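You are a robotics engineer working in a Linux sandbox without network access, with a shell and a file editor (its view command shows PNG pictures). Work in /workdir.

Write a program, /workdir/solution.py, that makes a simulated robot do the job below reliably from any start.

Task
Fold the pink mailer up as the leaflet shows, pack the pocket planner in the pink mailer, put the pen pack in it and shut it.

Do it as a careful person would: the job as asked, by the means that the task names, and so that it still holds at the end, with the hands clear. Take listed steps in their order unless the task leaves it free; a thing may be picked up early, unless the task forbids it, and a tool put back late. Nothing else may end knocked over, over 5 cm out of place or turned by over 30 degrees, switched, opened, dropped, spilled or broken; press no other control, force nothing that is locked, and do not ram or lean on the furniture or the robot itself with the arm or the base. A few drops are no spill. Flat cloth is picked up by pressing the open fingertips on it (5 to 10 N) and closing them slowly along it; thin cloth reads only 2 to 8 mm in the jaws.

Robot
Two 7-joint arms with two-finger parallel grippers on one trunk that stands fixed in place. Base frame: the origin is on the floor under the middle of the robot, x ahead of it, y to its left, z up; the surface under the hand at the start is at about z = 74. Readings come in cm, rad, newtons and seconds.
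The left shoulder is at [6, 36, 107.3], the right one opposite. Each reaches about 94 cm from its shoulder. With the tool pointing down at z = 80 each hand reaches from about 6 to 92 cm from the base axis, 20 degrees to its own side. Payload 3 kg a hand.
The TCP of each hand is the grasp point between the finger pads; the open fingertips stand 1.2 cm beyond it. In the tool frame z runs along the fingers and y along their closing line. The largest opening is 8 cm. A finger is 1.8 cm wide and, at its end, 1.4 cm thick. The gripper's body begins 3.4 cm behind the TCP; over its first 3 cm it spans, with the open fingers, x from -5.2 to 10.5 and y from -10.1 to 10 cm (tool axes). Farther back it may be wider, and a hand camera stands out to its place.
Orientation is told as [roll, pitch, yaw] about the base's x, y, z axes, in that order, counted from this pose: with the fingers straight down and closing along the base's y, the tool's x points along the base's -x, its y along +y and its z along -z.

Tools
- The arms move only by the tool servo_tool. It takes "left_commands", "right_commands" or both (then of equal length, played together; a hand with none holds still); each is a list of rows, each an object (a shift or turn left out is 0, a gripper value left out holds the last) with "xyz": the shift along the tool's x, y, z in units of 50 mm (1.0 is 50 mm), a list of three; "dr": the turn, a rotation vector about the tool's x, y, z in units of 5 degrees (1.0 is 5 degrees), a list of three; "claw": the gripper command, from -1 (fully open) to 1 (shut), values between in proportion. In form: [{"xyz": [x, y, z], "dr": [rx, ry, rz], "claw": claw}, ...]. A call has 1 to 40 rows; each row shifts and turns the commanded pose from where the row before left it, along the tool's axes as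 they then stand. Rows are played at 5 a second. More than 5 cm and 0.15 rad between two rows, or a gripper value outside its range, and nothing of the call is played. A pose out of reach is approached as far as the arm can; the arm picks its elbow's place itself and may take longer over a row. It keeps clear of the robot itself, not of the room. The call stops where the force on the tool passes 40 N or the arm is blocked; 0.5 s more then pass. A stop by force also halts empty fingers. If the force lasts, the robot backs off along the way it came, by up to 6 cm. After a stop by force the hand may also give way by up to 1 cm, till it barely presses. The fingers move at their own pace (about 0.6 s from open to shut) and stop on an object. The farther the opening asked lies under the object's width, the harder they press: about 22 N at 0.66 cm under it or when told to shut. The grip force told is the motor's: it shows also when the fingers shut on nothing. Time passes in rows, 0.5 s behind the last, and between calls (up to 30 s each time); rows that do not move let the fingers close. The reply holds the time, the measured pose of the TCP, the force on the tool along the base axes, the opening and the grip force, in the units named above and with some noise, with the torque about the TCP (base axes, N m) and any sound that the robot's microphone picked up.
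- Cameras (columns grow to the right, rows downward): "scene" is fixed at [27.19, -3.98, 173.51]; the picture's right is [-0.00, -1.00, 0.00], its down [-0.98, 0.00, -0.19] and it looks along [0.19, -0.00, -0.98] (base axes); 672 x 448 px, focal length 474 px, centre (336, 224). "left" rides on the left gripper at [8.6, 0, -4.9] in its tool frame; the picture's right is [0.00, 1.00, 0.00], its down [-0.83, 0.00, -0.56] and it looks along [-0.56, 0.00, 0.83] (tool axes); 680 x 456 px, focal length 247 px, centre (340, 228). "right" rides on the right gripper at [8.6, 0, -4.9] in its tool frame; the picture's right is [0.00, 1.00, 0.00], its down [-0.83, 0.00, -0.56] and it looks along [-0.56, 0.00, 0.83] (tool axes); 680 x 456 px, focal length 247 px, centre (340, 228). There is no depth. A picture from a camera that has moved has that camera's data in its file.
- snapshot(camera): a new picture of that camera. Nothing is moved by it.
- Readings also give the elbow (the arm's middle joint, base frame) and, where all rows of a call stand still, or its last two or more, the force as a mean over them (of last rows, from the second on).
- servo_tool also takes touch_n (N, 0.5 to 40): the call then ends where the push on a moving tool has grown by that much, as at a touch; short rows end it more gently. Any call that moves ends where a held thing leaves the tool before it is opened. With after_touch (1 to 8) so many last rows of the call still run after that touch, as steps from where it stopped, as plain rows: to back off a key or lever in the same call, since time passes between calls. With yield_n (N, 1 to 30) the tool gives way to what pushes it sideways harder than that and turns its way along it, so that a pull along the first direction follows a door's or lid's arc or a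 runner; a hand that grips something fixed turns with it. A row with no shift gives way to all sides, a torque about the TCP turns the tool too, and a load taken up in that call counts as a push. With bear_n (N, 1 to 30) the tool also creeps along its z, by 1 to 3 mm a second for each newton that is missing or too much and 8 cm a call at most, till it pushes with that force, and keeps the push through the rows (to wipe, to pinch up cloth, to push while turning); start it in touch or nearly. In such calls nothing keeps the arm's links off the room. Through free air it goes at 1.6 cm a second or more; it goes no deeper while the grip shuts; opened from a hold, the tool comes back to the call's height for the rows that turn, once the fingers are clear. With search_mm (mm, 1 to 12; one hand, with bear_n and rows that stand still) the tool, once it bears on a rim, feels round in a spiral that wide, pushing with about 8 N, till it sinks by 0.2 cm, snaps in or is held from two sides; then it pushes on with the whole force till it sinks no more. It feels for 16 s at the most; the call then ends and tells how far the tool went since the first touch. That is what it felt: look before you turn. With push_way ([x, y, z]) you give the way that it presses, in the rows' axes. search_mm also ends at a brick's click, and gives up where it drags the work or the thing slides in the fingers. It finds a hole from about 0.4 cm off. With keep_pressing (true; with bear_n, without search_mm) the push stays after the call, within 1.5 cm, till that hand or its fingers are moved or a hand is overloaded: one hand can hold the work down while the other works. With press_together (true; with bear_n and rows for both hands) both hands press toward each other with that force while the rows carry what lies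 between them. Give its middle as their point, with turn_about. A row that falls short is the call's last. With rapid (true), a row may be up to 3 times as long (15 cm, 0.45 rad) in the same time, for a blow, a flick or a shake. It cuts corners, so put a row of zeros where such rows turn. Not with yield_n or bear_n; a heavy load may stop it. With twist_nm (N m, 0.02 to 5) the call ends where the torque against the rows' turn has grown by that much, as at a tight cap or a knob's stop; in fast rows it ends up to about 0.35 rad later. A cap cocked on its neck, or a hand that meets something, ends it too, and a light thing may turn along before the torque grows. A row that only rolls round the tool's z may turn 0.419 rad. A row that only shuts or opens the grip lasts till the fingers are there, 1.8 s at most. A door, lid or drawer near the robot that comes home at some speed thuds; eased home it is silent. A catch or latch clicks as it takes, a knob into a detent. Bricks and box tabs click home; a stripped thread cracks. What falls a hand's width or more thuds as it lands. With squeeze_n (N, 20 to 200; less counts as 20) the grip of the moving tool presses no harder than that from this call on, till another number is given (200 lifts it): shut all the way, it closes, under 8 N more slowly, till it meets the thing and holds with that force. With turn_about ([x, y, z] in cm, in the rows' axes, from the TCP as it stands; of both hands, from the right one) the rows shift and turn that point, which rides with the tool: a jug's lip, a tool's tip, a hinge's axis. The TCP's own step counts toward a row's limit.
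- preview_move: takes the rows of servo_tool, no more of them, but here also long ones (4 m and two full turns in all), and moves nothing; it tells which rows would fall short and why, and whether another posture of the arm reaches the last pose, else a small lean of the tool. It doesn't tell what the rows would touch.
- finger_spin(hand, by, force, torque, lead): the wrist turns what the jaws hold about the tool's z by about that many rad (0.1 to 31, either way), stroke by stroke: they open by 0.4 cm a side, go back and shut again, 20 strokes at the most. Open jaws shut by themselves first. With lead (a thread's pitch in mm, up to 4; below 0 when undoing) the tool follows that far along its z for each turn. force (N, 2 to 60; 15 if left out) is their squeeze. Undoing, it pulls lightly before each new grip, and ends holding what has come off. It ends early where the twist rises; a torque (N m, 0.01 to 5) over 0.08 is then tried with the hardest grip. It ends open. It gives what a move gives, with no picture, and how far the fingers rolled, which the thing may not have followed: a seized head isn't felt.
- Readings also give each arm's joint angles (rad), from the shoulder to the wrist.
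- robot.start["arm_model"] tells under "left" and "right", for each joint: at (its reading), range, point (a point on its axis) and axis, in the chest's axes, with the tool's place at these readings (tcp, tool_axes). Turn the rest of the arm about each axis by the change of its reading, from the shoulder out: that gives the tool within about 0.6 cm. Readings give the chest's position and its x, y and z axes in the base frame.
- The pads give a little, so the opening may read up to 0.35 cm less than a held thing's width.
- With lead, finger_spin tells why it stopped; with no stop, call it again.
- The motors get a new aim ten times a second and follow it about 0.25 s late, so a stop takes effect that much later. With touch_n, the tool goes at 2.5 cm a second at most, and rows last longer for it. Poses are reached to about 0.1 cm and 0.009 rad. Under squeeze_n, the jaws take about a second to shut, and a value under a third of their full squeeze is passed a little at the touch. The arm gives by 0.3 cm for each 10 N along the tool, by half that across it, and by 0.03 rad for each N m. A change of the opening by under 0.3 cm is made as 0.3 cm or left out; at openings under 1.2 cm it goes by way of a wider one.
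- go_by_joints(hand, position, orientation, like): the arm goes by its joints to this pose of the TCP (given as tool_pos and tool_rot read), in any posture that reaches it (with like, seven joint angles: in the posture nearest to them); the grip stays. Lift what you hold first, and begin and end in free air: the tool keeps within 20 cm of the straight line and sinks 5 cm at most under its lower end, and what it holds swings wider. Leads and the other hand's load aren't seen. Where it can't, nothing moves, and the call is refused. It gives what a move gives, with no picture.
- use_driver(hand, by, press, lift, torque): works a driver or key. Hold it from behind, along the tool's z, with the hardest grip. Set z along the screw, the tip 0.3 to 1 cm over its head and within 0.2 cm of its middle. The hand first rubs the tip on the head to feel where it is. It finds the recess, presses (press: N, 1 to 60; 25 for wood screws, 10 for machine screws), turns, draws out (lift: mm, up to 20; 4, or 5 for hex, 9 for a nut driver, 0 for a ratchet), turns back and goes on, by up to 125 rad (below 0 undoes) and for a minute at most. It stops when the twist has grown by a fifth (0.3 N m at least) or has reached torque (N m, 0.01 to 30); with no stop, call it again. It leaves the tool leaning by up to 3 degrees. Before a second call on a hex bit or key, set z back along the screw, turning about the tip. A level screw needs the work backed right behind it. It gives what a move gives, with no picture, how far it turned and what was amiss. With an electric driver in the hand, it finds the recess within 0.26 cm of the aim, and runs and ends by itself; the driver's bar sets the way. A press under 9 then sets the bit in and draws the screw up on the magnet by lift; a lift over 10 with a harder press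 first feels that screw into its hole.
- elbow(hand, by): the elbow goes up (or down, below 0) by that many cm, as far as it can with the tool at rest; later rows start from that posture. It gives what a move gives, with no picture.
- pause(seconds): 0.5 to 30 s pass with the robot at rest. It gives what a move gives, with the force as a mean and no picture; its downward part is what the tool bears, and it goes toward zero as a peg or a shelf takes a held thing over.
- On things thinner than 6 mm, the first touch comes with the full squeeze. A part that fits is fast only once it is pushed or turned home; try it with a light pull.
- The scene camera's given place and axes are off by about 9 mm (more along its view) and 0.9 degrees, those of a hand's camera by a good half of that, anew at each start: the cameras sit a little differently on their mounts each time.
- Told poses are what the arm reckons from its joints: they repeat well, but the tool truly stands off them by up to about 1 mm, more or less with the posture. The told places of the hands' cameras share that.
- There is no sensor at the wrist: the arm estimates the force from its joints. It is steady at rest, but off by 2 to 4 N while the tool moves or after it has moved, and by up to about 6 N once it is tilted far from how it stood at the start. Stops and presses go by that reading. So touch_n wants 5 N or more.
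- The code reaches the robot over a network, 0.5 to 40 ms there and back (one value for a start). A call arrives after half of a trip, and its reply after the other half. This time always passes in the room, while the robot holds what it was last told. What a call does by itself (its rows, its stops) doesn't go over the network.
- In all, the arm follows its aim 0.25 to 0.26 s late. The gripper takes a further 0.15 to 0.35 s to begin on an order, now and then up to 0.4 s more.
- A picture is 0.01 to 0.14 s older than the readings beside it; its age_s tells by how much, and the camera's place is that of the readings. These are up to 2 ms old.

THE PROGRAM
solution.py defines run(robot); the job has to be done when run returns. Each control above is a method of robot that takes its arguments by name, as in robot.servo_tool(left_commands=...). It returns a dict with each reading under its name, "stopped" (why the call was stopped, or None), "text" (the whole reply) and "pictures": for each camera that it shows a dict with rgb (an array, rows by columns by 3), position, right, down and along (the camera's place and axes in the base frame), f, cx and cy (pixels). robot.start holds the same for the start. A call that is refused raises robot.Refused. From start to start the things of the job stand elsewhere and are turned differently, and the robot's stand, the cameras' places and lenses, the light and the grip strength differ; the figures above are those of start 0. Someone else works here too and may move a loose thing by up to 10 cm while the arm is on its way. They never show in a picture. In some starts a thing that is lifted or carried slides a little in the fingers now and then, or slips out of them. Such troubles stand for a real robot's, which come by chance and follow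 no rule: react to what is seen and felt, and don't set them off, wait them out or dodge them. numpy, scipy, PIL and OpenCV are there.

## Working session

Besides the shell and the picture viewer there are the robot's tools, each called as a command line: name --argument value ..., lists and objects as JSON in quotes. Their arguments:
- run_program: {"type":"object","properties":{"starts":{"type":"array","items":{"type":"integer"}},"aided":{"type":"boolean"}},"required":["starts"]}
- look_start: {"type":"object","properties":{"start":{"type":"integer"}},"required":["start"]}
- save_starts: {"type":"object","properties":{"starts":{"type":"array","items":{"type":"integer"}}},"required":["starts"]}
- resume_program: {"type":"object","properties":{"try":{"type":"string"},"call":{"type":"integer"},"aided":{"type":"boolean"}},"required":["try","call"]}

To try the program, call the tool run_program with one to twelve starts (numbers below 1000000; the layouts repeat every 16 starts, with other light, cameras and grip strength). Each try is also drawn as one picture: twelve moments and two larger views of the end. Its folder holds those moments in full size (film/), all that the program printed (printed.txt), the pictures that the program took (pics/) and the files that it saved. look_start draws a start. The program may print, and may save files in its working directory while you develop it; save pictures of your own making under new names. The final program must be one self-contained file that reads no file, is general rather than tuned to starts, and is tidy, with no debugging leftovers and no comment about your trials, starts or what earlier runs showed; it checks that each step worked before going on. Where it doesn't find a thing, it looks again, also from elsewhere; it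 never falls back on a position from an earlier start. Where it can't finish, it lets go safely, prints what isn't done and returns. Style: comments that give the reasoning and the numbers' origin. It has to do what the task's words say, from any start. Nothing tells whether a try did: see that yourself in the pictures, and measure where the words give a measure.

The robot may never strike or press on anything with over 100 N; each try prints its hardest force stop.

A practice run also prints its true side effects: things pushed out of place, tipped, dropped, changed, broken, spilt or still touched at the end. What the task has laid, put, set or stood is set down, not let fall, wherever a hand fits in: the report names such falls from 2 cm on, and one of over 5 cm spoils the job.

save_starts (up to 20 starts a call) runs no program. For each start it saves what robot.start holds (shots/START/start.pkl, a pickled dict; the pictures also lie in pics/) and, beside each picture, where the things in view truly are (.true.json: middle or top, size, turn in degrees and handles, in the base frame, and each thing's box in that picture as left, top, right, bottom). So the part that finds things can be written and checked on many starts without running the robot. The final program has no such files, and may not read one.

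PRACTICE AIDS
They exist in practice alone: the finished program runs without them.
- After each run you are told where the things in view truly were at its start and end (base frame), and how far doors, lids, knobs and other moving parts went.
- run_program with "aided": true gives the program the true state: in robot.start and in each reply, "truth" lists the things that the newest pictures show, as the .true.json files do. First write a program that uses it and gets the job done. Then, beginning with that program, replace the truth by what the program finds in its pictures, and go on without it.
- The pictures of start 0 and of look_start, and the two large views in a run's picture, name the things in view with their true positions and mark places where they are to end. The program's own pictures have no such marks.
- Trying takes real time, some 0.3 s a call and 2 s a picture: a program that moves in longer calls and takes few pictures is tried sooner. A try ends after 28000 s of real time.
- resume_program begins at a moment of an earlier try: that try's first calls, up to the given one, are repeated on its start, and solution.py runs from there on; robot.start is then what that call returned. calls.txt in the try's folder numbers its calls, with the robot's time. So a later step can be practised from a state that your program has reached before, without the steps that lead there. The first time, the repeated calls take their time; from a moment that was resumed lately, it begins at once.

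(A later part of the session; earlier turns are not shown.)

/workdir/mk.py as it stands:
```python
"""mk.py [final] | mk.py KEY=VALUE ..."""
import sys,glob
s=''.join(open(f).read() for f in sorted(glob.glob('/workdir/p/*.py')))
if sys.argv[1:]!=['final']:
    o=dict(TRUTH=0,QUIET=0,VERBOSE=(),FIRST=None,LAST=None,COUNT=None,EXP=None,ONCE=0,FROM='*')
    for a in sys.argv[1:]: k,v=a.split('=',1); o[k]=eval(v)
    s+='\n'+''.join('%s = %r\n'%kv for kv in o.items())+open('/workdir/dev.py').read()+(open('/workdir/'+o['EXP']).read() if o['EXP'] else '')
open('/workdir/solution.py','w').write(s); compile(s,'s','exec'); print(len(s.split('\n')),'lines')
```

run_program --starts '[303,211,223]' --aided true

```text
start 303: the program ran to its end; ended at 204 s after 122 calls; force stops 0; side effects: none; picture: runs/125_start303/film.png
truly, at the start (base frame, cm): pink mailer middle [57.6, -7.0, 74.1], turned 64.0 degrees; pocket planner middle [59.1, -39.6, 75.2], turned -66.0 degrees; pink mailer inside top [57.3, -6.8, 74.3], turned 64.0 degrees; pen pack middle [68.1, -35.9, 75.2], turned -71.0 degrees; pink mailer right back ear middle [55.0, 6.4, 74.1], turned to 0.0 degrees (shut 90.0, open 0.0); pink mailer right lid wing middle [47.0, 9.1, 74.1], turned to 0.0 degrees (shut 90.0, open 0.0); pink mailer right wall top middle [64.2, 6.6, 74.1], turned to 0.0 degrees (shut 90.0, open 0.0); pink mailer right outer wall middle [62.8, 3.7, 74.1], turned to -0.0 degrees (shut 90.0, open 0.0); pink mailer right inner wall middle [65.6, 9.5, 74.1], turned to 0.0 degrees (shut 90.0, open 0.0); pink mailer back wall middle [50.1, -3.3, 74.1], turned to -0.0 degrees (shut 90.0, open 0.0); pink mailer lid middle [42.7, 0.2, 74.1], turned to -0.0 degrees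 (shut 90.0, open 0.0); pink mailer right front ear middle [69.8, -0.7, 74.1], turned to -0.0 degrees (shut 90.0, open 0.0); pink mailer left inner wall middle [49.7, -23.4, 74.1], turned to 0.0 degrees (shut 90.0, open 0.0); pink mailer left wall top middle [51.1, -20.5, 74.1], turned to 0.0 degrees (shut 90.0, open 0.0); pink mailer tuck flap middle [35.7, 3.6, 74.1], turned to -0.0 degrees (shut 90.0, open 0.0); pink mailer front wall middle [65.1, -10.6, 74.1], turned to 0.0 degrees (shut 90.0, open 0.0)
truly, at the end (base frame, cm): pink mailer middle [54.7, 22.1, 74.2], turned 174.0 degrees; pocket planner middle [59.1, -39.6, 75.2], turned -66.0 degrees; pink mailer inside top [54.7, 21.7, 74.3], turned 174.0 degrees; pen pack middle [68.1, -35.9, 75.2], turned -71.0 degrees; pink mailer front wall middle [55.4, 28.5, 76.9], turned to 68.9 degrees (shut 90.0, open 0.0); pink mailer right front ear middle [44.6, 29.6, 76.8], turned to 0.1 degrees (shut 90.0, open 0.0); pink mailer left front ear middle [66.2, 27.4, 76.8], turned to 0.0 degrees (shut 90.0, open 0.0); pink mailer back wall middle [53.9, 13.8, 74.2], turned to -0.0 degrees (shut 90.0, open 0.0); pink mailer right outer wall middle [43.0, 23.3, 74.2], turned to 0.0 degrees (shut 90.0, open 0.0); pink mailer right back ear middle [43.1, 15.0, 74.2], turned to 0.1 degrees (shut 90.0, open 0.0); pink mailer right wall top middle [39.7, 23.6, 74.2], turned to 0.1 degrees (shut 90.0, open 0.0); pink mailer left outer wall middle [66.5, 21.0, 74.2], turned to 0.3 degrees (shut 90.0, open 0.0); pink mailer left back ear middle [64.8, 12.9, 74.2], turned to 0.2 degrees (shut 90.0, open 0.0); pink mailer right inner wall middle [36.5, 23.9, 74.2], turned to -0.0 degrees (shut 90.0, open 0.0); pink mailer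 left wall top middle [69.8, 20.7, 74.2], turned to 0.1 degrees (shut 90.0, open 0.0); pink mailer lid middle [53.1, 5.6, 74.2], turned to 0.0 degrees (shut 90.0, open 0.0)
truly, parts that move: pink mailer right back ear turns from 90 (shut) to 0 (open) degrees: 0 at the start, 0 to 0.1 on the way, 0.1 at the end; pink mailer right lid wing turns from 90 (shut) to 0 (open) degrees: 0 at the start, 0 to 0.2 on the way, 0.2 at the end; pink mailer right wall top turns from 90 (shut) to 0 (open) degrees: 0 at the start, 0 to 0.1 on the way, 0.1 at the end; pink mailer right outer wall turns from 90 (shut) to 0 (open) degrees: -0 at the start, -0 to -0 on the way, 0 at the end; pink mailer right inner wall turns from 90 (shut) to 0 (open) degrees: 0 at the start, 0 to 0 on the way, -0 at the end; pink mailer back wall turns from 90 (shut) to 0 (open) degrees: -0 at the start, -0 to 0.3 on the way, -0 at the end; pink mailer lid turns from 90 (shut) to 0 (open) degrees: -0 at the start, -0 to 0.1 on the way, 0 at the end; pink mailer right front ear turns from 90 (shut) to 0 (open) degrees: -0 at the start, -0 to 0.1 on the way, 0.1 at the end

start 211: the program ran to its end; ended at 209 s after 121 calls; force stops 0; side effects: none; picture: runs/125_start211/film.png
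truly, at the start (base frame, cm): pink mailer middle [60.9, 18.0, 74.1], turned 40.0 degrees; pocket planner middle [55.7, -27.4, 75.2], turned -76.0 degrees; pink mailer inside top [60.7, 18.3, 74.3], turned 40.0 degrees; pen pack middle [65.3, -25.4, 75.2], turned -81.0 degrees; pink mailer back wall middle [55.6, 24.5, 74.1], turned to -0.0 degrees (shut 90.0, open 0.0); order tray middle [60.4, -26.4, 74.5], turned -78.0 degrees; pink mailer lid middle [50.4, 30.8, 74.1], turned to -0.0 degrees (shut 90.0, open 0.0); pink mailer right back ear middle [64.1, 31.3, 74.1], turned to 0.0 degrees (shut 90.0, open 0.0); pink mailer left back ear middle [47.3, 17.4, 74.1], turned to 0.0 degrees (shut 90.0, open 0.0); pink mailer right outer wall middle [70.0, 25.5, 74.1], turned to -0.0 degrees (shut 90.0, open 0.0); pink mailer right lid wing middle [58.0, 37.1, 74.1], turned to 0.0 degrees (shut 90.0, open 0.0); pink mailer left outer wall middle [51.8, 10.5, 74.1], turned to -0.0 degrees (shut 90.0, open 0.0); pink mailer left lid wing middle [42.8, 24.5, 74.1], turned to 0.0 degrees (shut 90.0, open 0.0); pink mailer front wall middle [66.2, 11.6, 74.1], turned to 0.0 degrees (shut 90.0, open 0.0); pink mailer right wall top middle [72.6, 27.6, 74.1], turned to 0.0 degrees (shut 90.0, open 0.0); pink mailer left wall top middle [49.3, 8.4, 74.1], turned to 0.0 degrees (shut 90.0, open 0.0)
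truly, at the end (base frame, cm): pink mailer middle [54.6, 22.1, 74.2], turned 174.0 degrees; pocket planner middle [55.7, -27.4, 75.2], turned -76.0 degrees; pink mailer inside top [54.6, 21.7, 74.3], turned 174.0 degrees; pen pack middle [65.3, -25.4, 75.2], turned -81.0 degrees; pink mailer front wall middle [55.2, 28.6, 76.8], turned to 67.6 degrees (shut 90.0, open 0.0); pink mailer right front ear middle [44.4, 29.6, 76.8], turned to 0.2 degrees (shut 90.0, open 0.0); pink mailer left front ear middle [66.0, 27.5, 76.8], turned to 0.0 degrees (shut 90.0, open 0.0); pink mailer back wall middle [53.8, 13.8, 74.2], turned to 0.0 degrees (shut 90.0, open 0.0); pink mailer right outer wall middle [42.9, 23.2, 74.2], turned to 0.1 degrees (shut 90.0, open 0.0); pink mailer right back ear middle [43.0, 15.0, 74.2], turned to 0.0 degrees (shut 90.0, open 0.0); pink mailer right wall top middle [39.6, 23.5, 74.2], turned to 0.1 degrees (shut 90.0, open 0.0); pink mailer left outer wall middle [66.3, 20.9, 74.2], turned to 0.1 degrees (shut 90.0, open 0.0); pink mailer left back ear middle [64.6, 12.9, 74.2], turned to 0.1 degrees (shut 90.0, open 0.0); pink mailer right inner wall middle [36.4, 23.8, 74.2], turned to -0.0 degrees (shut 90.0, open 0.0); pink mailer left wall top middle [69.6, 20.6, 74.2], turned to -0.0 degrees (shut 90.0, open 0.0); pink mailer lid middle [53.0, 5.6, 74.2], turned to -0.0 degrees (shut 90.0, open 0.0)
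truly, parts that move: pink mailer back wall turns from 90 (shut) to 0 (open) degrees: -0 at the start, -0 to 0.3 on the way, 0 at the end; pink mailer lid turns from 90 (shut) to 0 (open) degrees: -0 at the start, -0 to -0 on the way, -0 at the end; pink mailer right back ear turns from 90 (shut) to 0 (open) degrees: 0 at the start, 0 to 0 on the way, 0 at the end; pink mailer left back ear turns from 90 (shut) to 0 (open) degrees: 0 at the start, 0 to 0.1 on the way, 0.1 at the end; pink mailer right outer wall turns from 90 (shut) to 0 (open) degrees: -0 at the start, -0 to 0.1 on the way, 0.1 at the end; pink mailer right lid wing turns from 90 (shut) to 0 (open) degrees: 0 at the start, 0 to 0 on the way, 0 at the end; pink mailer left outer wall turns from 90 (shut) to 0 (open) degrees: -0 at the start, -0 to 0.1 on the way, 0.1 at the end; pink mailer left lid wing turns from 90 (shut) to 0 (open) degrees: 0 at the start, 0 to 0.1 on the way, 0.1 at the end

start 223: the program ran to its end; ended at 203 s after 122 calls; force stops 0; side effects: none; picture: runs/125_start223/film.png
truly, at the start (base frame, cm): pink mailer middle [57.6, -7.0, 74.1], turned 64.0 degrees; pocket planner middle [59.1, -39.6, 75.2], turned -66.0 degrees; pink mailer inside top [57.3, -6.8, 74.3], turned 64.0 degrees; pen pack middle [68.1, -35.9, 75.2], turned -71.0 degrees; pink mailer right back ear middle [55.0, 6.4, 74.1], turned to 0.0 degrees (shut 90.0, open 0.0); pink mailer back wall middle [50.1, -3.3, 74.1], turned to -0.0 degrees (shut 90.0, open 0.0); pink mailer right lid wing middle [47.0, 9.1, 74.1], turned to 0.0 degrees (shut 90.0, open 0.0); pink mailer right outer wall middle [62.8, 3.7, 74.1], turned to -0.0 degrees (shut 90.0, open 0.0);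 pink mailer lid middle [42.7, 0.2, 74.1], turned to -0.0 degrees (shut 90.0, open 0.0); pink mailer right wall top middle [64.2, 6.6, 74.1], turned to 0.0 degrees (shut 90.0, open 0.0); pink mailer right inner wall middle [65.6, 9.5, 74.1], turned to 0.0 degrees (shut 90.0, open 0.0); pink mailer tuck flap middle [35.7, 3.6, 74.1], turned to -0.0 degrees (shut 90.0, open 0.0); pink mailer right front ear middle [69.8, -0.7, 74.1], turned to -0.0 degrees (shut 90.0, open 0.0); pink mailer left back ear middle [45.5, -13.2, 74.1], turned to 0.0 degrees (shut 90.0, open 0.0); pink mailer front wall middle [65.1, -10.6, 74.1], turned to 0.0 degrees (shut 90.0, open 0.0); pink mailer left lid wing middle [38.4, -8.6, 74.1], turned to 0.0 degrees (shut 90.0, open 0.0)
truly, at the end (base frame, cm): pink mailer middle [55.1, 22.2, 74.2], turned 175.0 degrees; pocket planner middle [59.1, -39.6, 75.2], turned -66.0 degrees; pink mailer inside top [55.1, 21.8, 74.3], turned 175.0 degrees; pen pack middle [68.1, -35.9, 75.2], turned -71.0 degrees; pink mailer front wall middle [55.7, 28.6, 76.9], turned to 69.1 degrees (shut 90.0, open 0.0); pink mailer right front ear middle [44.9, 29.5, 76.8], turned to 0.2 degrees (shut 90.0, open 0.0); pink mailer left front ear middle [66.5, 27.5, 76.8], turned to 0.2 degrees (shut 90.0, open 0.0); pink mailer back wall middle [54.3, 13.8, 74.2], turned to 0.0 degrees (shut 90.0, open 0.0); pink mailer right outer wall middle [43.3, 23.3, 74.2], turned to 0.0 degrees (shut 90.0, open 0.0); pink mailer right back ear middle [43.5, 15.0, 74.2], turned to 0.2 degrees (shut 90.0, open 0.0); pink mailer right wall top middle [40.1, 23.6, 74.2], turned to 0.1 degrees (shut 90.0, open 0.0); pink mailer left outer wall middle [66.8, 21.1, 74.2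], turned to 0.1 degrees (shut 90.0, open 0.0); pink mailer left back ear middle [65.1, 13.0, 74.2], turned to 0.1 degrees (shut 90.0, open 0.0); pink mailer right inner wall middle [36.9, 23.9, 74.2], turned to -0.0 degrees (shut 90.0, open 0.0); pink mailer left wall top middle [70.1, 20.7, 74.2], turned to 0.1 degrees (shut 90.0, open 0.0); pink mailer lid middle [53.5, 5.7, 74.2], turned to -0.0 degrees (shut 90.0, open 0.0)
truly, parts that move: pink mailer right back ear turns from 90 (shut) to 0 (open) degrees: 0 at the start, 0 to 0.3 on the way, 0.2 at the end; pink mailer back wall turns from 90 (shut) to 0 (open) degrees: -0 at the start, -0 to 0.1 on the way, 0 at the end; pink mailer right lid wing turns from 90 (shut) to 0 (open) degrees: 0 at the start, 0 to 0.4 on the way, 0.3 at the end; pink mailer right outer wall turns from 90 (shut) to 0 (open) degrees: -0 at the start, -0 to 0.3 on the way, 0 at the end; pink mailer lid turns from 90 (shut) to 0 (open) degrees: -0 at the start, -0 to -0 on the way, -0 at the end; pink mailer right wall top turns from 90 (shut) to 0 (open) degrees: 0 at the start, 0 to 0.1 on the way, 0.1 at the end; pink mailer right inner wall turns from 90 (shut) to 0 (open) degrees: 0 at the start, 0 to 0 on the way, -0 at the end; pink mailer tuck flap turns from 90 (shut) to 0 (open) degrees: -0 at the start, -0 to -0 on the way, 0 at the end
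```

```bash
cd /workdir && for r in runs/125_*; do echo $r; grep -E "NOTE|look|confirm|OVERR" $r/trace.txt | cut -c1-130; done; sed -n '/#7[0-9] /p;/#8[0-9] /p' runs/125_start303/trace.txt | cut -c1-150
```

```text
runs/125_start211
  NOTE 44 STOP stopped in row 9 (left hand): the force on the tool changed by as much as was asked; the c
  NOTE 48 STOP stopped in row 9 (right hand): the force on the tool changed by as much as was asked; the 
  NOTE 72 STOP stopped in row 9 (left hand): the force on the tool changed by as much as was asked; the c
  NOTE 80 STOP stopped in row 9 (right hand): the force on the tool changed by as much as was asked; the 
runs/125_start223
  NOTE 45 STOP stopped in row 8 (left hand): the force on the tool changed by as much as was asked; the c
  NOTE 49 STOP stopped in row 9 (right hand): the force on the tool changed by as much as was asked; the 
  NOTE 73 STOP stopped in row 9 (left hand): the force on the tool changed by as much as was asked; the c
  NOTE 81 STOP stopped in row 9 (right hand): the force on the tool changed by as much as was asked; the 
runs/125_start303
  NOTE 45 STOP stopped in row 6 (left hand): the force on the tool changed by as much as was asked; the c
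  NOTE 49 STOP stopped in row 9 (right hand): the force on the tool changed by as much as was asked; the 
  NOTE 73 STOP stopped in row 9 (left hand): the force on the tool changed by as much as was asked; the c
  NOTE 81 STOP stopped in row 9 (right hand): the force on the tool changed by as much as was asked; the 
   #70 L[14.6 -7.2 1.0] F[0 3 0] g0.00 R[-8.8 22.6 1.0] F[-0 0 0] g0.00 M[0.2 -0.2 0.2] -0 t0 
   #71 L[14.6 -7.2 1.0] F[0 2 1] g0.00 R[-8.8 22.7 1.0] F[-1 1 0] g0.00 M[0.2 -0.2 0.2] -0 t0 
   #72 L[14.6 -7.2 0.2] F[2 1 1] g0.00 R[-8.8 22.7 1.0] F[-1 1 1] g0.00 M[0.2 -0.2 0.2] -0 t0 
   #73 L[14.6 -7.2 0.1] F[-0 0 1] g0.00 R[-8.8 22.7 1.0] F[-1 1 0] g0.00 M[0.2 -0.2 0.2] -0 t0 
   #74 L[14.6 -7.2 1.0] F[0 -1 -1] g0.00 R[-8.8 22.7 1.0] F[-1 0 1] g0.00 M[0.2 -0.2 0.2] -0 t0 
   #75 L[14.6 -7.2 1.0] F[1 -1 -2] g0.00 R[-8.8 22.7 1.0] F[-1 1 1] g0.00 M[0.2 -0.2 0.2] -0 t0 
   #76 L[14.6 -7.2 1.0] F[1 -1 -2] g0.00 R[-8.8 22.7 0.2] F[-1 0 1] g0.00 M[0.2 -0.2 0.2] -0 t0 
   #77 L[14.6 -7.2 1.0] F[1 -1 -2] g0.00 R[-8.9 22.7 -0.4] F[1 -0 1] g0.00 M[0.2 -0.2 0.2] -0 t0 
   #78 L[14.6 -7.2 1.0] F[1 -0 -2] g0.00 R[-8.9 22.7 0.9] F[-1 -0 -1] g0.00 M[0.2 -0.2 0.2] -0 t0 
   #79 L[14.6 -7.2 1.0] F[2 1 -3] g0.00 R[-3.5 9.0 1.2] F[-2 2 0] g0.00 M[0.2 -0.2 0.2] -0 t0 
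   #80 L[14.6 -7.2 1.0] F[2 1 -3] g0.00 R[-3.5 9.1 0.4] F[-0 1 2] g0.00 M[0.2 -0.2 0.2] -0 t0 
   #81 L[14.6 -7.2 1.0] F[2 1 -3] g0.00 R[-3.5 9.1 0.3] F[-0 1 2] g0.00 M[0.2 -0.2 0.2] -0 t0 
   #82 L[14.6 -7.2 1.0] F[2 1 -3] g0.00 R[-3.6 9.1 1.2] F[1 0 -0] g0.00 M[0.2 -0.2 0.2] -0 t0 
   #83 L[14.6 -7.2 1.0] F[-0 1 1] g0.00 R[-8.9 22.7 1.0] F[0 -2 1] g0.00 M[0.2 -0.2 0.2] -0 t0 
   #84 L[14.6 -7.2 0.2] F[-2 -1 1] g0.00 R[-8.9 22.7 0.1] F[0 -1 2] g0.00 M[0.2 -0.2 0.2] -0 t0 
   #85 L[18.5 6.7 0.2] F[-0 2 2] g0.00 R[-19.4 10.1 0.1] F[-0 -0 1] g0.00 M[3.2 1.6 0.2] 44 t0 
   #86 L[10.4 19.5 0.2] F[2 4 1] g0.00 R[-17.4 -6.2 0.1] F[-3 -1 2] g0.00 M[4.0 4.9 0.2] 92 t0 
   #87 L[10.1 19.7 0.2] F[4 3 2] g0.00 R[-17.1 -6.6 0.2] F[-3 -0 1] g0.00 M[4.0 5.0 0.2] 93 t0 
   #88 L[15.5 -8.1 0.5] F[2 1 -0] g0.00 R[-9.8 23.6 0.4] F[-0 0 2] g0.00 M[0.7 0.4 0.2] -3 t0 
   #89 L[15.5 -8.2 12.1] F[0 0 1] g0.00 R[-9.8 23.7 11.9] F[0 1 -0] g0.00 M[0.7 0.4 0.2] -3 t0 
```

```bash
cd /workdir && sed -n 145,400p p/f_walls.py
```

```text
def raise_front(bot):
    def behind_wall(first, last):
        return [bot.box((0, -END - 4.8 * cos(a) - HALF * sin(a), HALF + 4.8 * sin(a) - HALF * cos(a)), axes(-90, 40), None, TOE)
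                for a in span(first, last, 5)]

    lay_out(bot)
    if bot.angle('front') > 58 or bot.angle('back') > 30:
        return
    bot.travel('left', bot.box((0, -20, 15), axes(-90), 6.5))
    bot.travel('right', bot.box((0, 10, 15), axes(90)))
    bot.confirm('left')
    hold_down(bot, (0, 2.5), 22, 28)
    bot.confirm('left')
    lift_edge(bot)
    bot.move('left', *behind_wall(60, 125))
    bot.pause(3)
    bot.move('left', *behind_wall(120, 65), bot.box((0, -6, 9), axes(-90, 20)), bot.box((0, -14, 16), axes(-90)))
    bot.move('right', bot.shifted('right', 1.5), bot.shifted('right', 8), bot.box((0, 10, 15), axes(90)), step=2)
    bot.park('right')
    bot.state['front'] = 75
    bot.look('left', panels=['front'])
    expect(bot, 'front', 58, 100)


# ---------------------------------------------------------------- holding the mailer by its front wall

def on_wall(side, gap=None, out=0, wall=90, lean=25, height=3.25):
    """The grip on the front wall: off its middle and leaning outward, which leaves the other side to the other hand."""
    tool = axes(0, lean)
    return side.child((5, -END, HALF), Rx(90 - wall))(V(0, 0, height) - out * tool[:, 2], tool, gap)


def check_board(bot, hand):
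    if not BOARD - .15 < bot.gap(hand) < BOARD + .2:
        raise Trouble(f'the {hand} hand does not hold the board')


def pinch(bot, hand):
    bot.move(hand, bot.shifted(hand, gap=0), hold=3)
    check_board(bot, hand)


def let_go(bot, gap=2.5):
    hand, bot.holder = bot.holder, None
    bot.move(hand, bot.shifted(hand, gap=gap), hold=2, loose=True)
    bot.move(hand, bot.shifted(hand, back=6), (bot.side(hand).point((19, -6, 16)), bot.aim[hand][1], None))


def take_hold(bot, hand):
    """This hand grips the front wall, and then the other one lets go of it."""
    if bot.holder == hand:
        return
    bot.look(hand, *[OTHER[hand]] * (not bot.holder), panels=['back', 'lid', *['front'] * (not bot.holder)])
    side, wall = bot.side(hand), bot.angle('front')
    bot.travel(hand, on_wall(side, 2.5 if bot.holder else 4, 16, wall), out=True)
    bot.move(hand, on_wall(side, None, 0, wall), step=2.5)
    pinch(bot, hand)
    if bot.holder:
        let_go(bot)
    bot.holder = hand
    bot.move(hand, on_wall(side))
    bot.state['front'] = 90


def carry(bot, place, yaw):
    """The holder slides the mailer to another place."""
    start, (tcp, tool) = bot.box, bot.aim[bot.holder]
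    first, goal = V(*[bot.state[key] for key in PLACE]), V(*place, yaw)
    goal[2] = first[2] + wrap(yaw - first[2])
    way = []
    for t, up in [(t, .4) for t in span(0, 1, .2)] + [(1, 0)]:
        frame = on_table(*(first + (goal - first) * t))
        way.append((frame.point(start.local(tcp) + V(0, 0, up)), frame.matrix @ start.matrix.T @ tool, None))
    bot.move(bot.holder, *way, step=2.5)
    check_board(bot, bot.holder)
    bot.state.update(zip(PLACE, goal))


def raise_back(bot):
    """The right hand holds the lid down while the left one swings the floor up by the front wall, and on over the back
    wall once the right hand has gone. When the floor comes down again, back wall and lid rise."""
    def swung(back, front, slack, gap=None, out=0):
        # slack keeps the grip a little inside its circle, so that it doesn't drag the lid from under the right hand
        floor = box.child((0, END, HALF), Rx(-back)).child((0, slack - END, -HALF))
        return on_wall(floor, gap, out, front, 13, 2.5)

    def swing(*keys):
        bot.move('left', *[swung(*key) for key in blend(keys, 5)])
        check_board(bot, 'left')

    raise_front(bot)    # only looks, unless a failed swing has left the front wall too flat to grip
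    if bot.angle('back') > 30:
        return
    front = bot.angle('front')
    bot.travel('right', bot.box((3, 25, 15), axes(90)))
    box = bot.box
    bot.travel('left', swung(0, front, 0, 4, 8))
    bot.confirm('right')
    box = bot.box
    bot.move('left', swung(0, front, 0))
    pinch(bot, 'left')
    bot.holder = 'left'
    hold_down(bot, (1, 20.7), 20, 25)
    # The front wall folds out as the floor rises, so that the hand stays above the table and within reach.
    swing((0, front, 0), (10, 75, .3), (25, 70, .35), (45, 45, .3), (65, 10, .25), (95, -20, .25))
    bot.move('right', box((1, 21.5, 3.5), axes(90, 20)), box((1, 45, 14), axes(90, 20)))
    swing((95, -20, .25), (115, -10, .3), (137, -5, .35))
    bot.pause(8)
    swing((137, -5, .35), (100, 0, .1), (80, 15, 0), (40, 55, 0), (0, 90, 0))
    bot.state.update(front=90, back=70)
    carry(bot, site(bot, 21, 3), WALL_YAW)
    bot.look('right', panels=['back', 'lid'])
    expect(bot, 'back', 30, 100)


def crease_walls(bot):
    """Both walls still lean out, and so the corners of their ears would stick up and jam the side walls. The right hand
    pins the mailer by its flat side, and the left one pushes each wall far enough over to stay upright."""
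    def pinning(up):
        return bot.side('right')((18.5, 0, BOARD + .9 * sin(10) + up), axes(0, 10), 7)

    def pushing(end, y, z, lean):
        return bot.box((-2.5, end * y, z), axes(90 * end, lean), 6, TOE)

    def behind(end, angle, radius, lean):
        # While the front wall lies flatter than the finger leans, the finger's side takes it by the edge.
        below = 1.2 * (angle < 90 - lean and end < 0)
        return pushing(end, END + (radius + below) * cos(angle) + HALF * sin(angle) - below * sin(lean),
                       HALF + (radius + below) * sin(angle) - HALF * cos(angle) - below * cos(lean), lean)

    if not bot.holder:
        bot.look(*HANDS, panels=['front', 'back', 'lid'])
    bot.travel('right', pinning(12), out=True)
    bot.press('right', pinning, 27)
    if bot.holder:
        let_go(bot, 8)      # so wide that the wall comes to rest on the finger, and doesn't snap off it
    # At first the hand's body pushes the lid; the fingers take over low down before the lid's own crease would give.
    clear = END + 21.7 * cos(min(bot.angle('back'), 85)) + 3.8
    bot.travel('left', bot.box((14, 4, 27), axes(45), 6))
    bot.travel('left', pushing(1, clear, 24, 25))
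    bot.move('left', pushing(1, clear, 8, 25))
    way = [behind(1, *key) for key in blend([(85, 7.5, 25), (105, 7.5, 25), (130, 5.5, 22), (150, 5, 12)], 5)]
    bot.move('left', *way, step=1.5)
    bot.pause(5)
    bot.move('left', *way[::-1], pushing(1, 12, 8, 25), step=1)
    bot.move('left', pushing(1, 12, 26, 25))
    bot.travel('left', pushing(-1, 11, 25, 10), out=True)
    way = [behind(-1, angle, 4.55, np.interp(angle, (80, 130), (10, 30))) for angle in span(20, 150, 5)]
    bot.move('left', *way)
    bot.pause(5)
    bot.move('left', *way[:9:-1], pushing(-1, 9, 14, 10), bot.box((22, -8, 16), axes(-90, 10)))
    bot.move('right', pinning(1.5), pinning(12), step=2)
    bot.state.update({(ear, s): -8 for ear in ('front ear', 'back ear') for s in (1, -1)}, front=84, back=86)
    bot.look(*HANDS, panels=['front', 'back', 'lid'])
    expect(bot, 'front', 76, 105)
    expect(bot, 'back', 78, 100)


def ready(bot, hand, *panels):
    """Before this hand works on its side: the other one holds the mailer at the site, and it has been looked at."""
    take_hold(bot, OTHER[hand])
    bot.look(hand, panels=['back', 'lid', *panels])
    if np.linalg.norm(bot.box.origin[:2] - site(bot, 21, 3)) > 2 or abs(wrap(bot.state['yaw'] - WALL_YAW)) > 4:
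        bot.park(hand)
        carry(bot, site(bot, 21, 3), WALL_YAW)
        bot.look(hand, panels=['back', 'lid', *panels])
    return bot.side(hand)


# ---------------------------------------------------------------- ears and side walls

def fold_ear(bot, hand, end):
    """The open hand's inner finger sweeps the ear (end: -1 front, 1 back) round; the other one passes outside the box.
    The lid's wing is right above a back ear, so there the hand reaches in from the side and then leans away from it."""
    def behind(angle, out=0):
        heading = np.interp(angle, (-25, 15, 55), (0, -40, -90)) if end > 0 else -90
        tool = axes(heading, np.interp(angle, (50, 90), (35, 31)) if end > 0 else 0)
        along, inward = V(cos(angle), -end * sin(angle), 0), V(-sin(angle), -end * cos(angle), 0)
        clear = HALF + .9 * abs(sin(angle + heading)) + .7 * abs(cos(angle + heading))
        radius = np.interp(angle, (30, 90), (4, 3.7))
        return side(V(EAR_X, hinge, 2.8) + radius * along - clear * inward - out * tool[:, 2], tool, 8, V(0, 4.7, 0))

    wall = 'back' if end > 0 else 'front'
    ear = wall + ' ear', OWN[hand]
    side = ready(bot, hand, ear)
    hinge = end * (END + 2.8 / np.tan(np.radians(bot.angle(wall))))     # at the fingers' height
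    first = -32 if end > 0 else max(bot.angle(ear), -5) - 15
    bot.travel(hand, behind(first, 11), out=True)
    bot.move(hand, *[behind(angle) for angle in span(first, 160, 7.5)])
    bot.pause(2)
    bot.move(hand, *[behind(angle) for angle in span(160, 62, 7.5)])
    bot.move(hand, bot.shifted(hand, up=8))
    bot.state[ear] = 90
    bot.look(hand, panels=['back', 'lid', ear])
    expect(bot, ear, 70, 115)


def right_back_wall(bot, hand, side):
    """Folding the ears has pushed the back wall out, so that their corners stick up where the side wall's top is to lie.
    A finger draws the ear forward and down by its top edge, which is 5.6 high when the wall is upright."""
    way = [side((EAR_X, y, z), axes(-90, 35), 8, V(.9, 4.7, 0)) for y, z in ((2, 12), (3.6, 7.5), (3.6, 5.6), (2.6, 5), (2.1, 4.9))]
    bot.travel(hand, way[0], out=True)
    bot.move(hand, *way[1:], step=1)
    bot.pause(5)
    bot.move(hand, bot.shifted(hand, up=2), side((21, -2, 13), axes(-90, 20)))


def on_inner(outer, roll, radius):
    """Point on the inner wall's outer face; roll is the sum of the two creases at the side wall's top."""
    def toward(angle):
        return V(cos(angle), 0, sin(angle))

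    return V(SIDE, 0, HALF) + WALL * toward(outer) + ROLL * toward(outer + roll / 2) + radius * toward(outer + roll) \
        + HALF * toward(outer + roll - 90)


def roll_side(bot, hand):
    """The holder tips the mailer so that a finger gets under the side's end. The finger lifts the side up and over the ears.
    Then one finger stays behind the outer wall, and the other one pushes the inner wall down and draws it in."""
    def tipped(angle):
        return side.child((-rest, 0, 0), Ry(-angle)).child((rest, 0, 0))

    def finger(frame, place, lean, gap, edge=1.4):
        return frame(place, axes(-90 + .5 * max(lean - 10, 0), lean, 0), gap, V(0, gap / 2 + edge, 0))

    side, holder, reach = ready(bot, hand), OTHER[hand], 21.07
    first = not bot.angle(('outer', OWN[holder]))
    if first:
        right_back_wall(bot, hand, side)
    rest = SIDE + (WALL if first else HALF)     # the crease that the tipped mailer rests on
    tip = np.degrees(7 / (reach + rest))
    end = side.local(tipped(tip).point((reach, 0, 0)))
    bot.travel(hand, finger(side, end + V(2.5, 0, 9), 35, 0), out=True)
    bot.go({holder: [on_wall(tipped(tip).side(-1))], hand: [finger(side, end + V(2.5, 0, 5), 35, 0)]})
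    check_board(bot, holder)
    bot.move(hand, finger(side, end + V(1.5, 0, -2.2), 35, 0), finger(side, end + V(-.9, 0, -2.2), 35, 0), step=1)
    keys = blend([(tip, 5, 0), (tip / 2, 25, 8), (0, 50, 20), (0, 75, 35)], 5)
    bot.go({holder: [on_wall(tipped(angle).side(-1)) for angle, _, _ in keys],
            hand: [finger(tipped(angle), on_inner(outer, roll, 4.4), np.interp(outer, (40, 75), (35, 10)), 0) for angle, outer, roll in keys]})
    bot.move(hand, *[finger(side, on_inner(outer, roll, 4.4), lean, gap)
                     for outer, roll, lean, gap in blend([(75, 35, 10, 0), (90, 50, 0, 6), (90, 90, 0, 7)], 5)])
    if hand == 'right':
        bot.elbow_out(hand)
    way = []
    for down in span(0, 60, 7.5):
        place = on_inner(90, 90 + down, np.interp(down, (0, 30, 60), (3.4, 4.2, 3.7)))
        way.append(finger(side, place, 0, np.interp(down, (0, 45, 60), (7, 10.3 - place[0], 9.8 - place[0])) if down else 7, 0))
    bot.move(hand, *way[:5], step=.5)
    bot.move(hand, *way[5:], step=.5)
    check_board(bot, holder)
    latch_side(bot, hand, side)


def latch_side(bot, hand, side):
    """With the fingers astride the side wall, they pinch the inner wall in and the palm presses the top down, till both
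```

```bash
cd /workdir && python mk.py final && sed -n 400,460p p/f_walls.py
```

```text
1507 lines
    """With the fingers astride the side wall, they pinch the inner wall in and the palm presses the top down, till both
    tabs have clicked into their slots."""
    def at(x, height, gap=None):
        return side((x, 0, height), axes(-90), gap)

    def work(*way, **options):
        bot.move(hand, *way, loose=True, **options)

    middle, goal = SIDE - ROLL / 2, bot.clicks + 2
    work(at(7.9, 2.8, 3.6), at(7.9, 2.7, 3), at(7.9, 2.6, 2.3), step=.3, hold=1)
    for low in (.9, .8, *[.7] * 7):
        work(at(8.3, 2.2, 1.5), at(middle, 2.2, .9), step=.15, hold=4)
        work(at(middle, low), step=.3, hold=5)
        work(at(middle, low, 1.6), hold=3)
        work(at(middle, low - .1), hold=3)
        work(at(middle, 2.3, 2.3), step=.4)
        if bot.clicks >= goal:
            break
    bot.move(hand, at(middle, 9))
    bot.travel(hand, side((21, -5, 16), axes(-90)))
    bot.state.update({(panel, OWN[hand]): 90 for panel in ('outer', 'top', 'inner')}, back=89)
    if bot.clicks < goal:
        raise Trouble('the tabs have not clicked')
```

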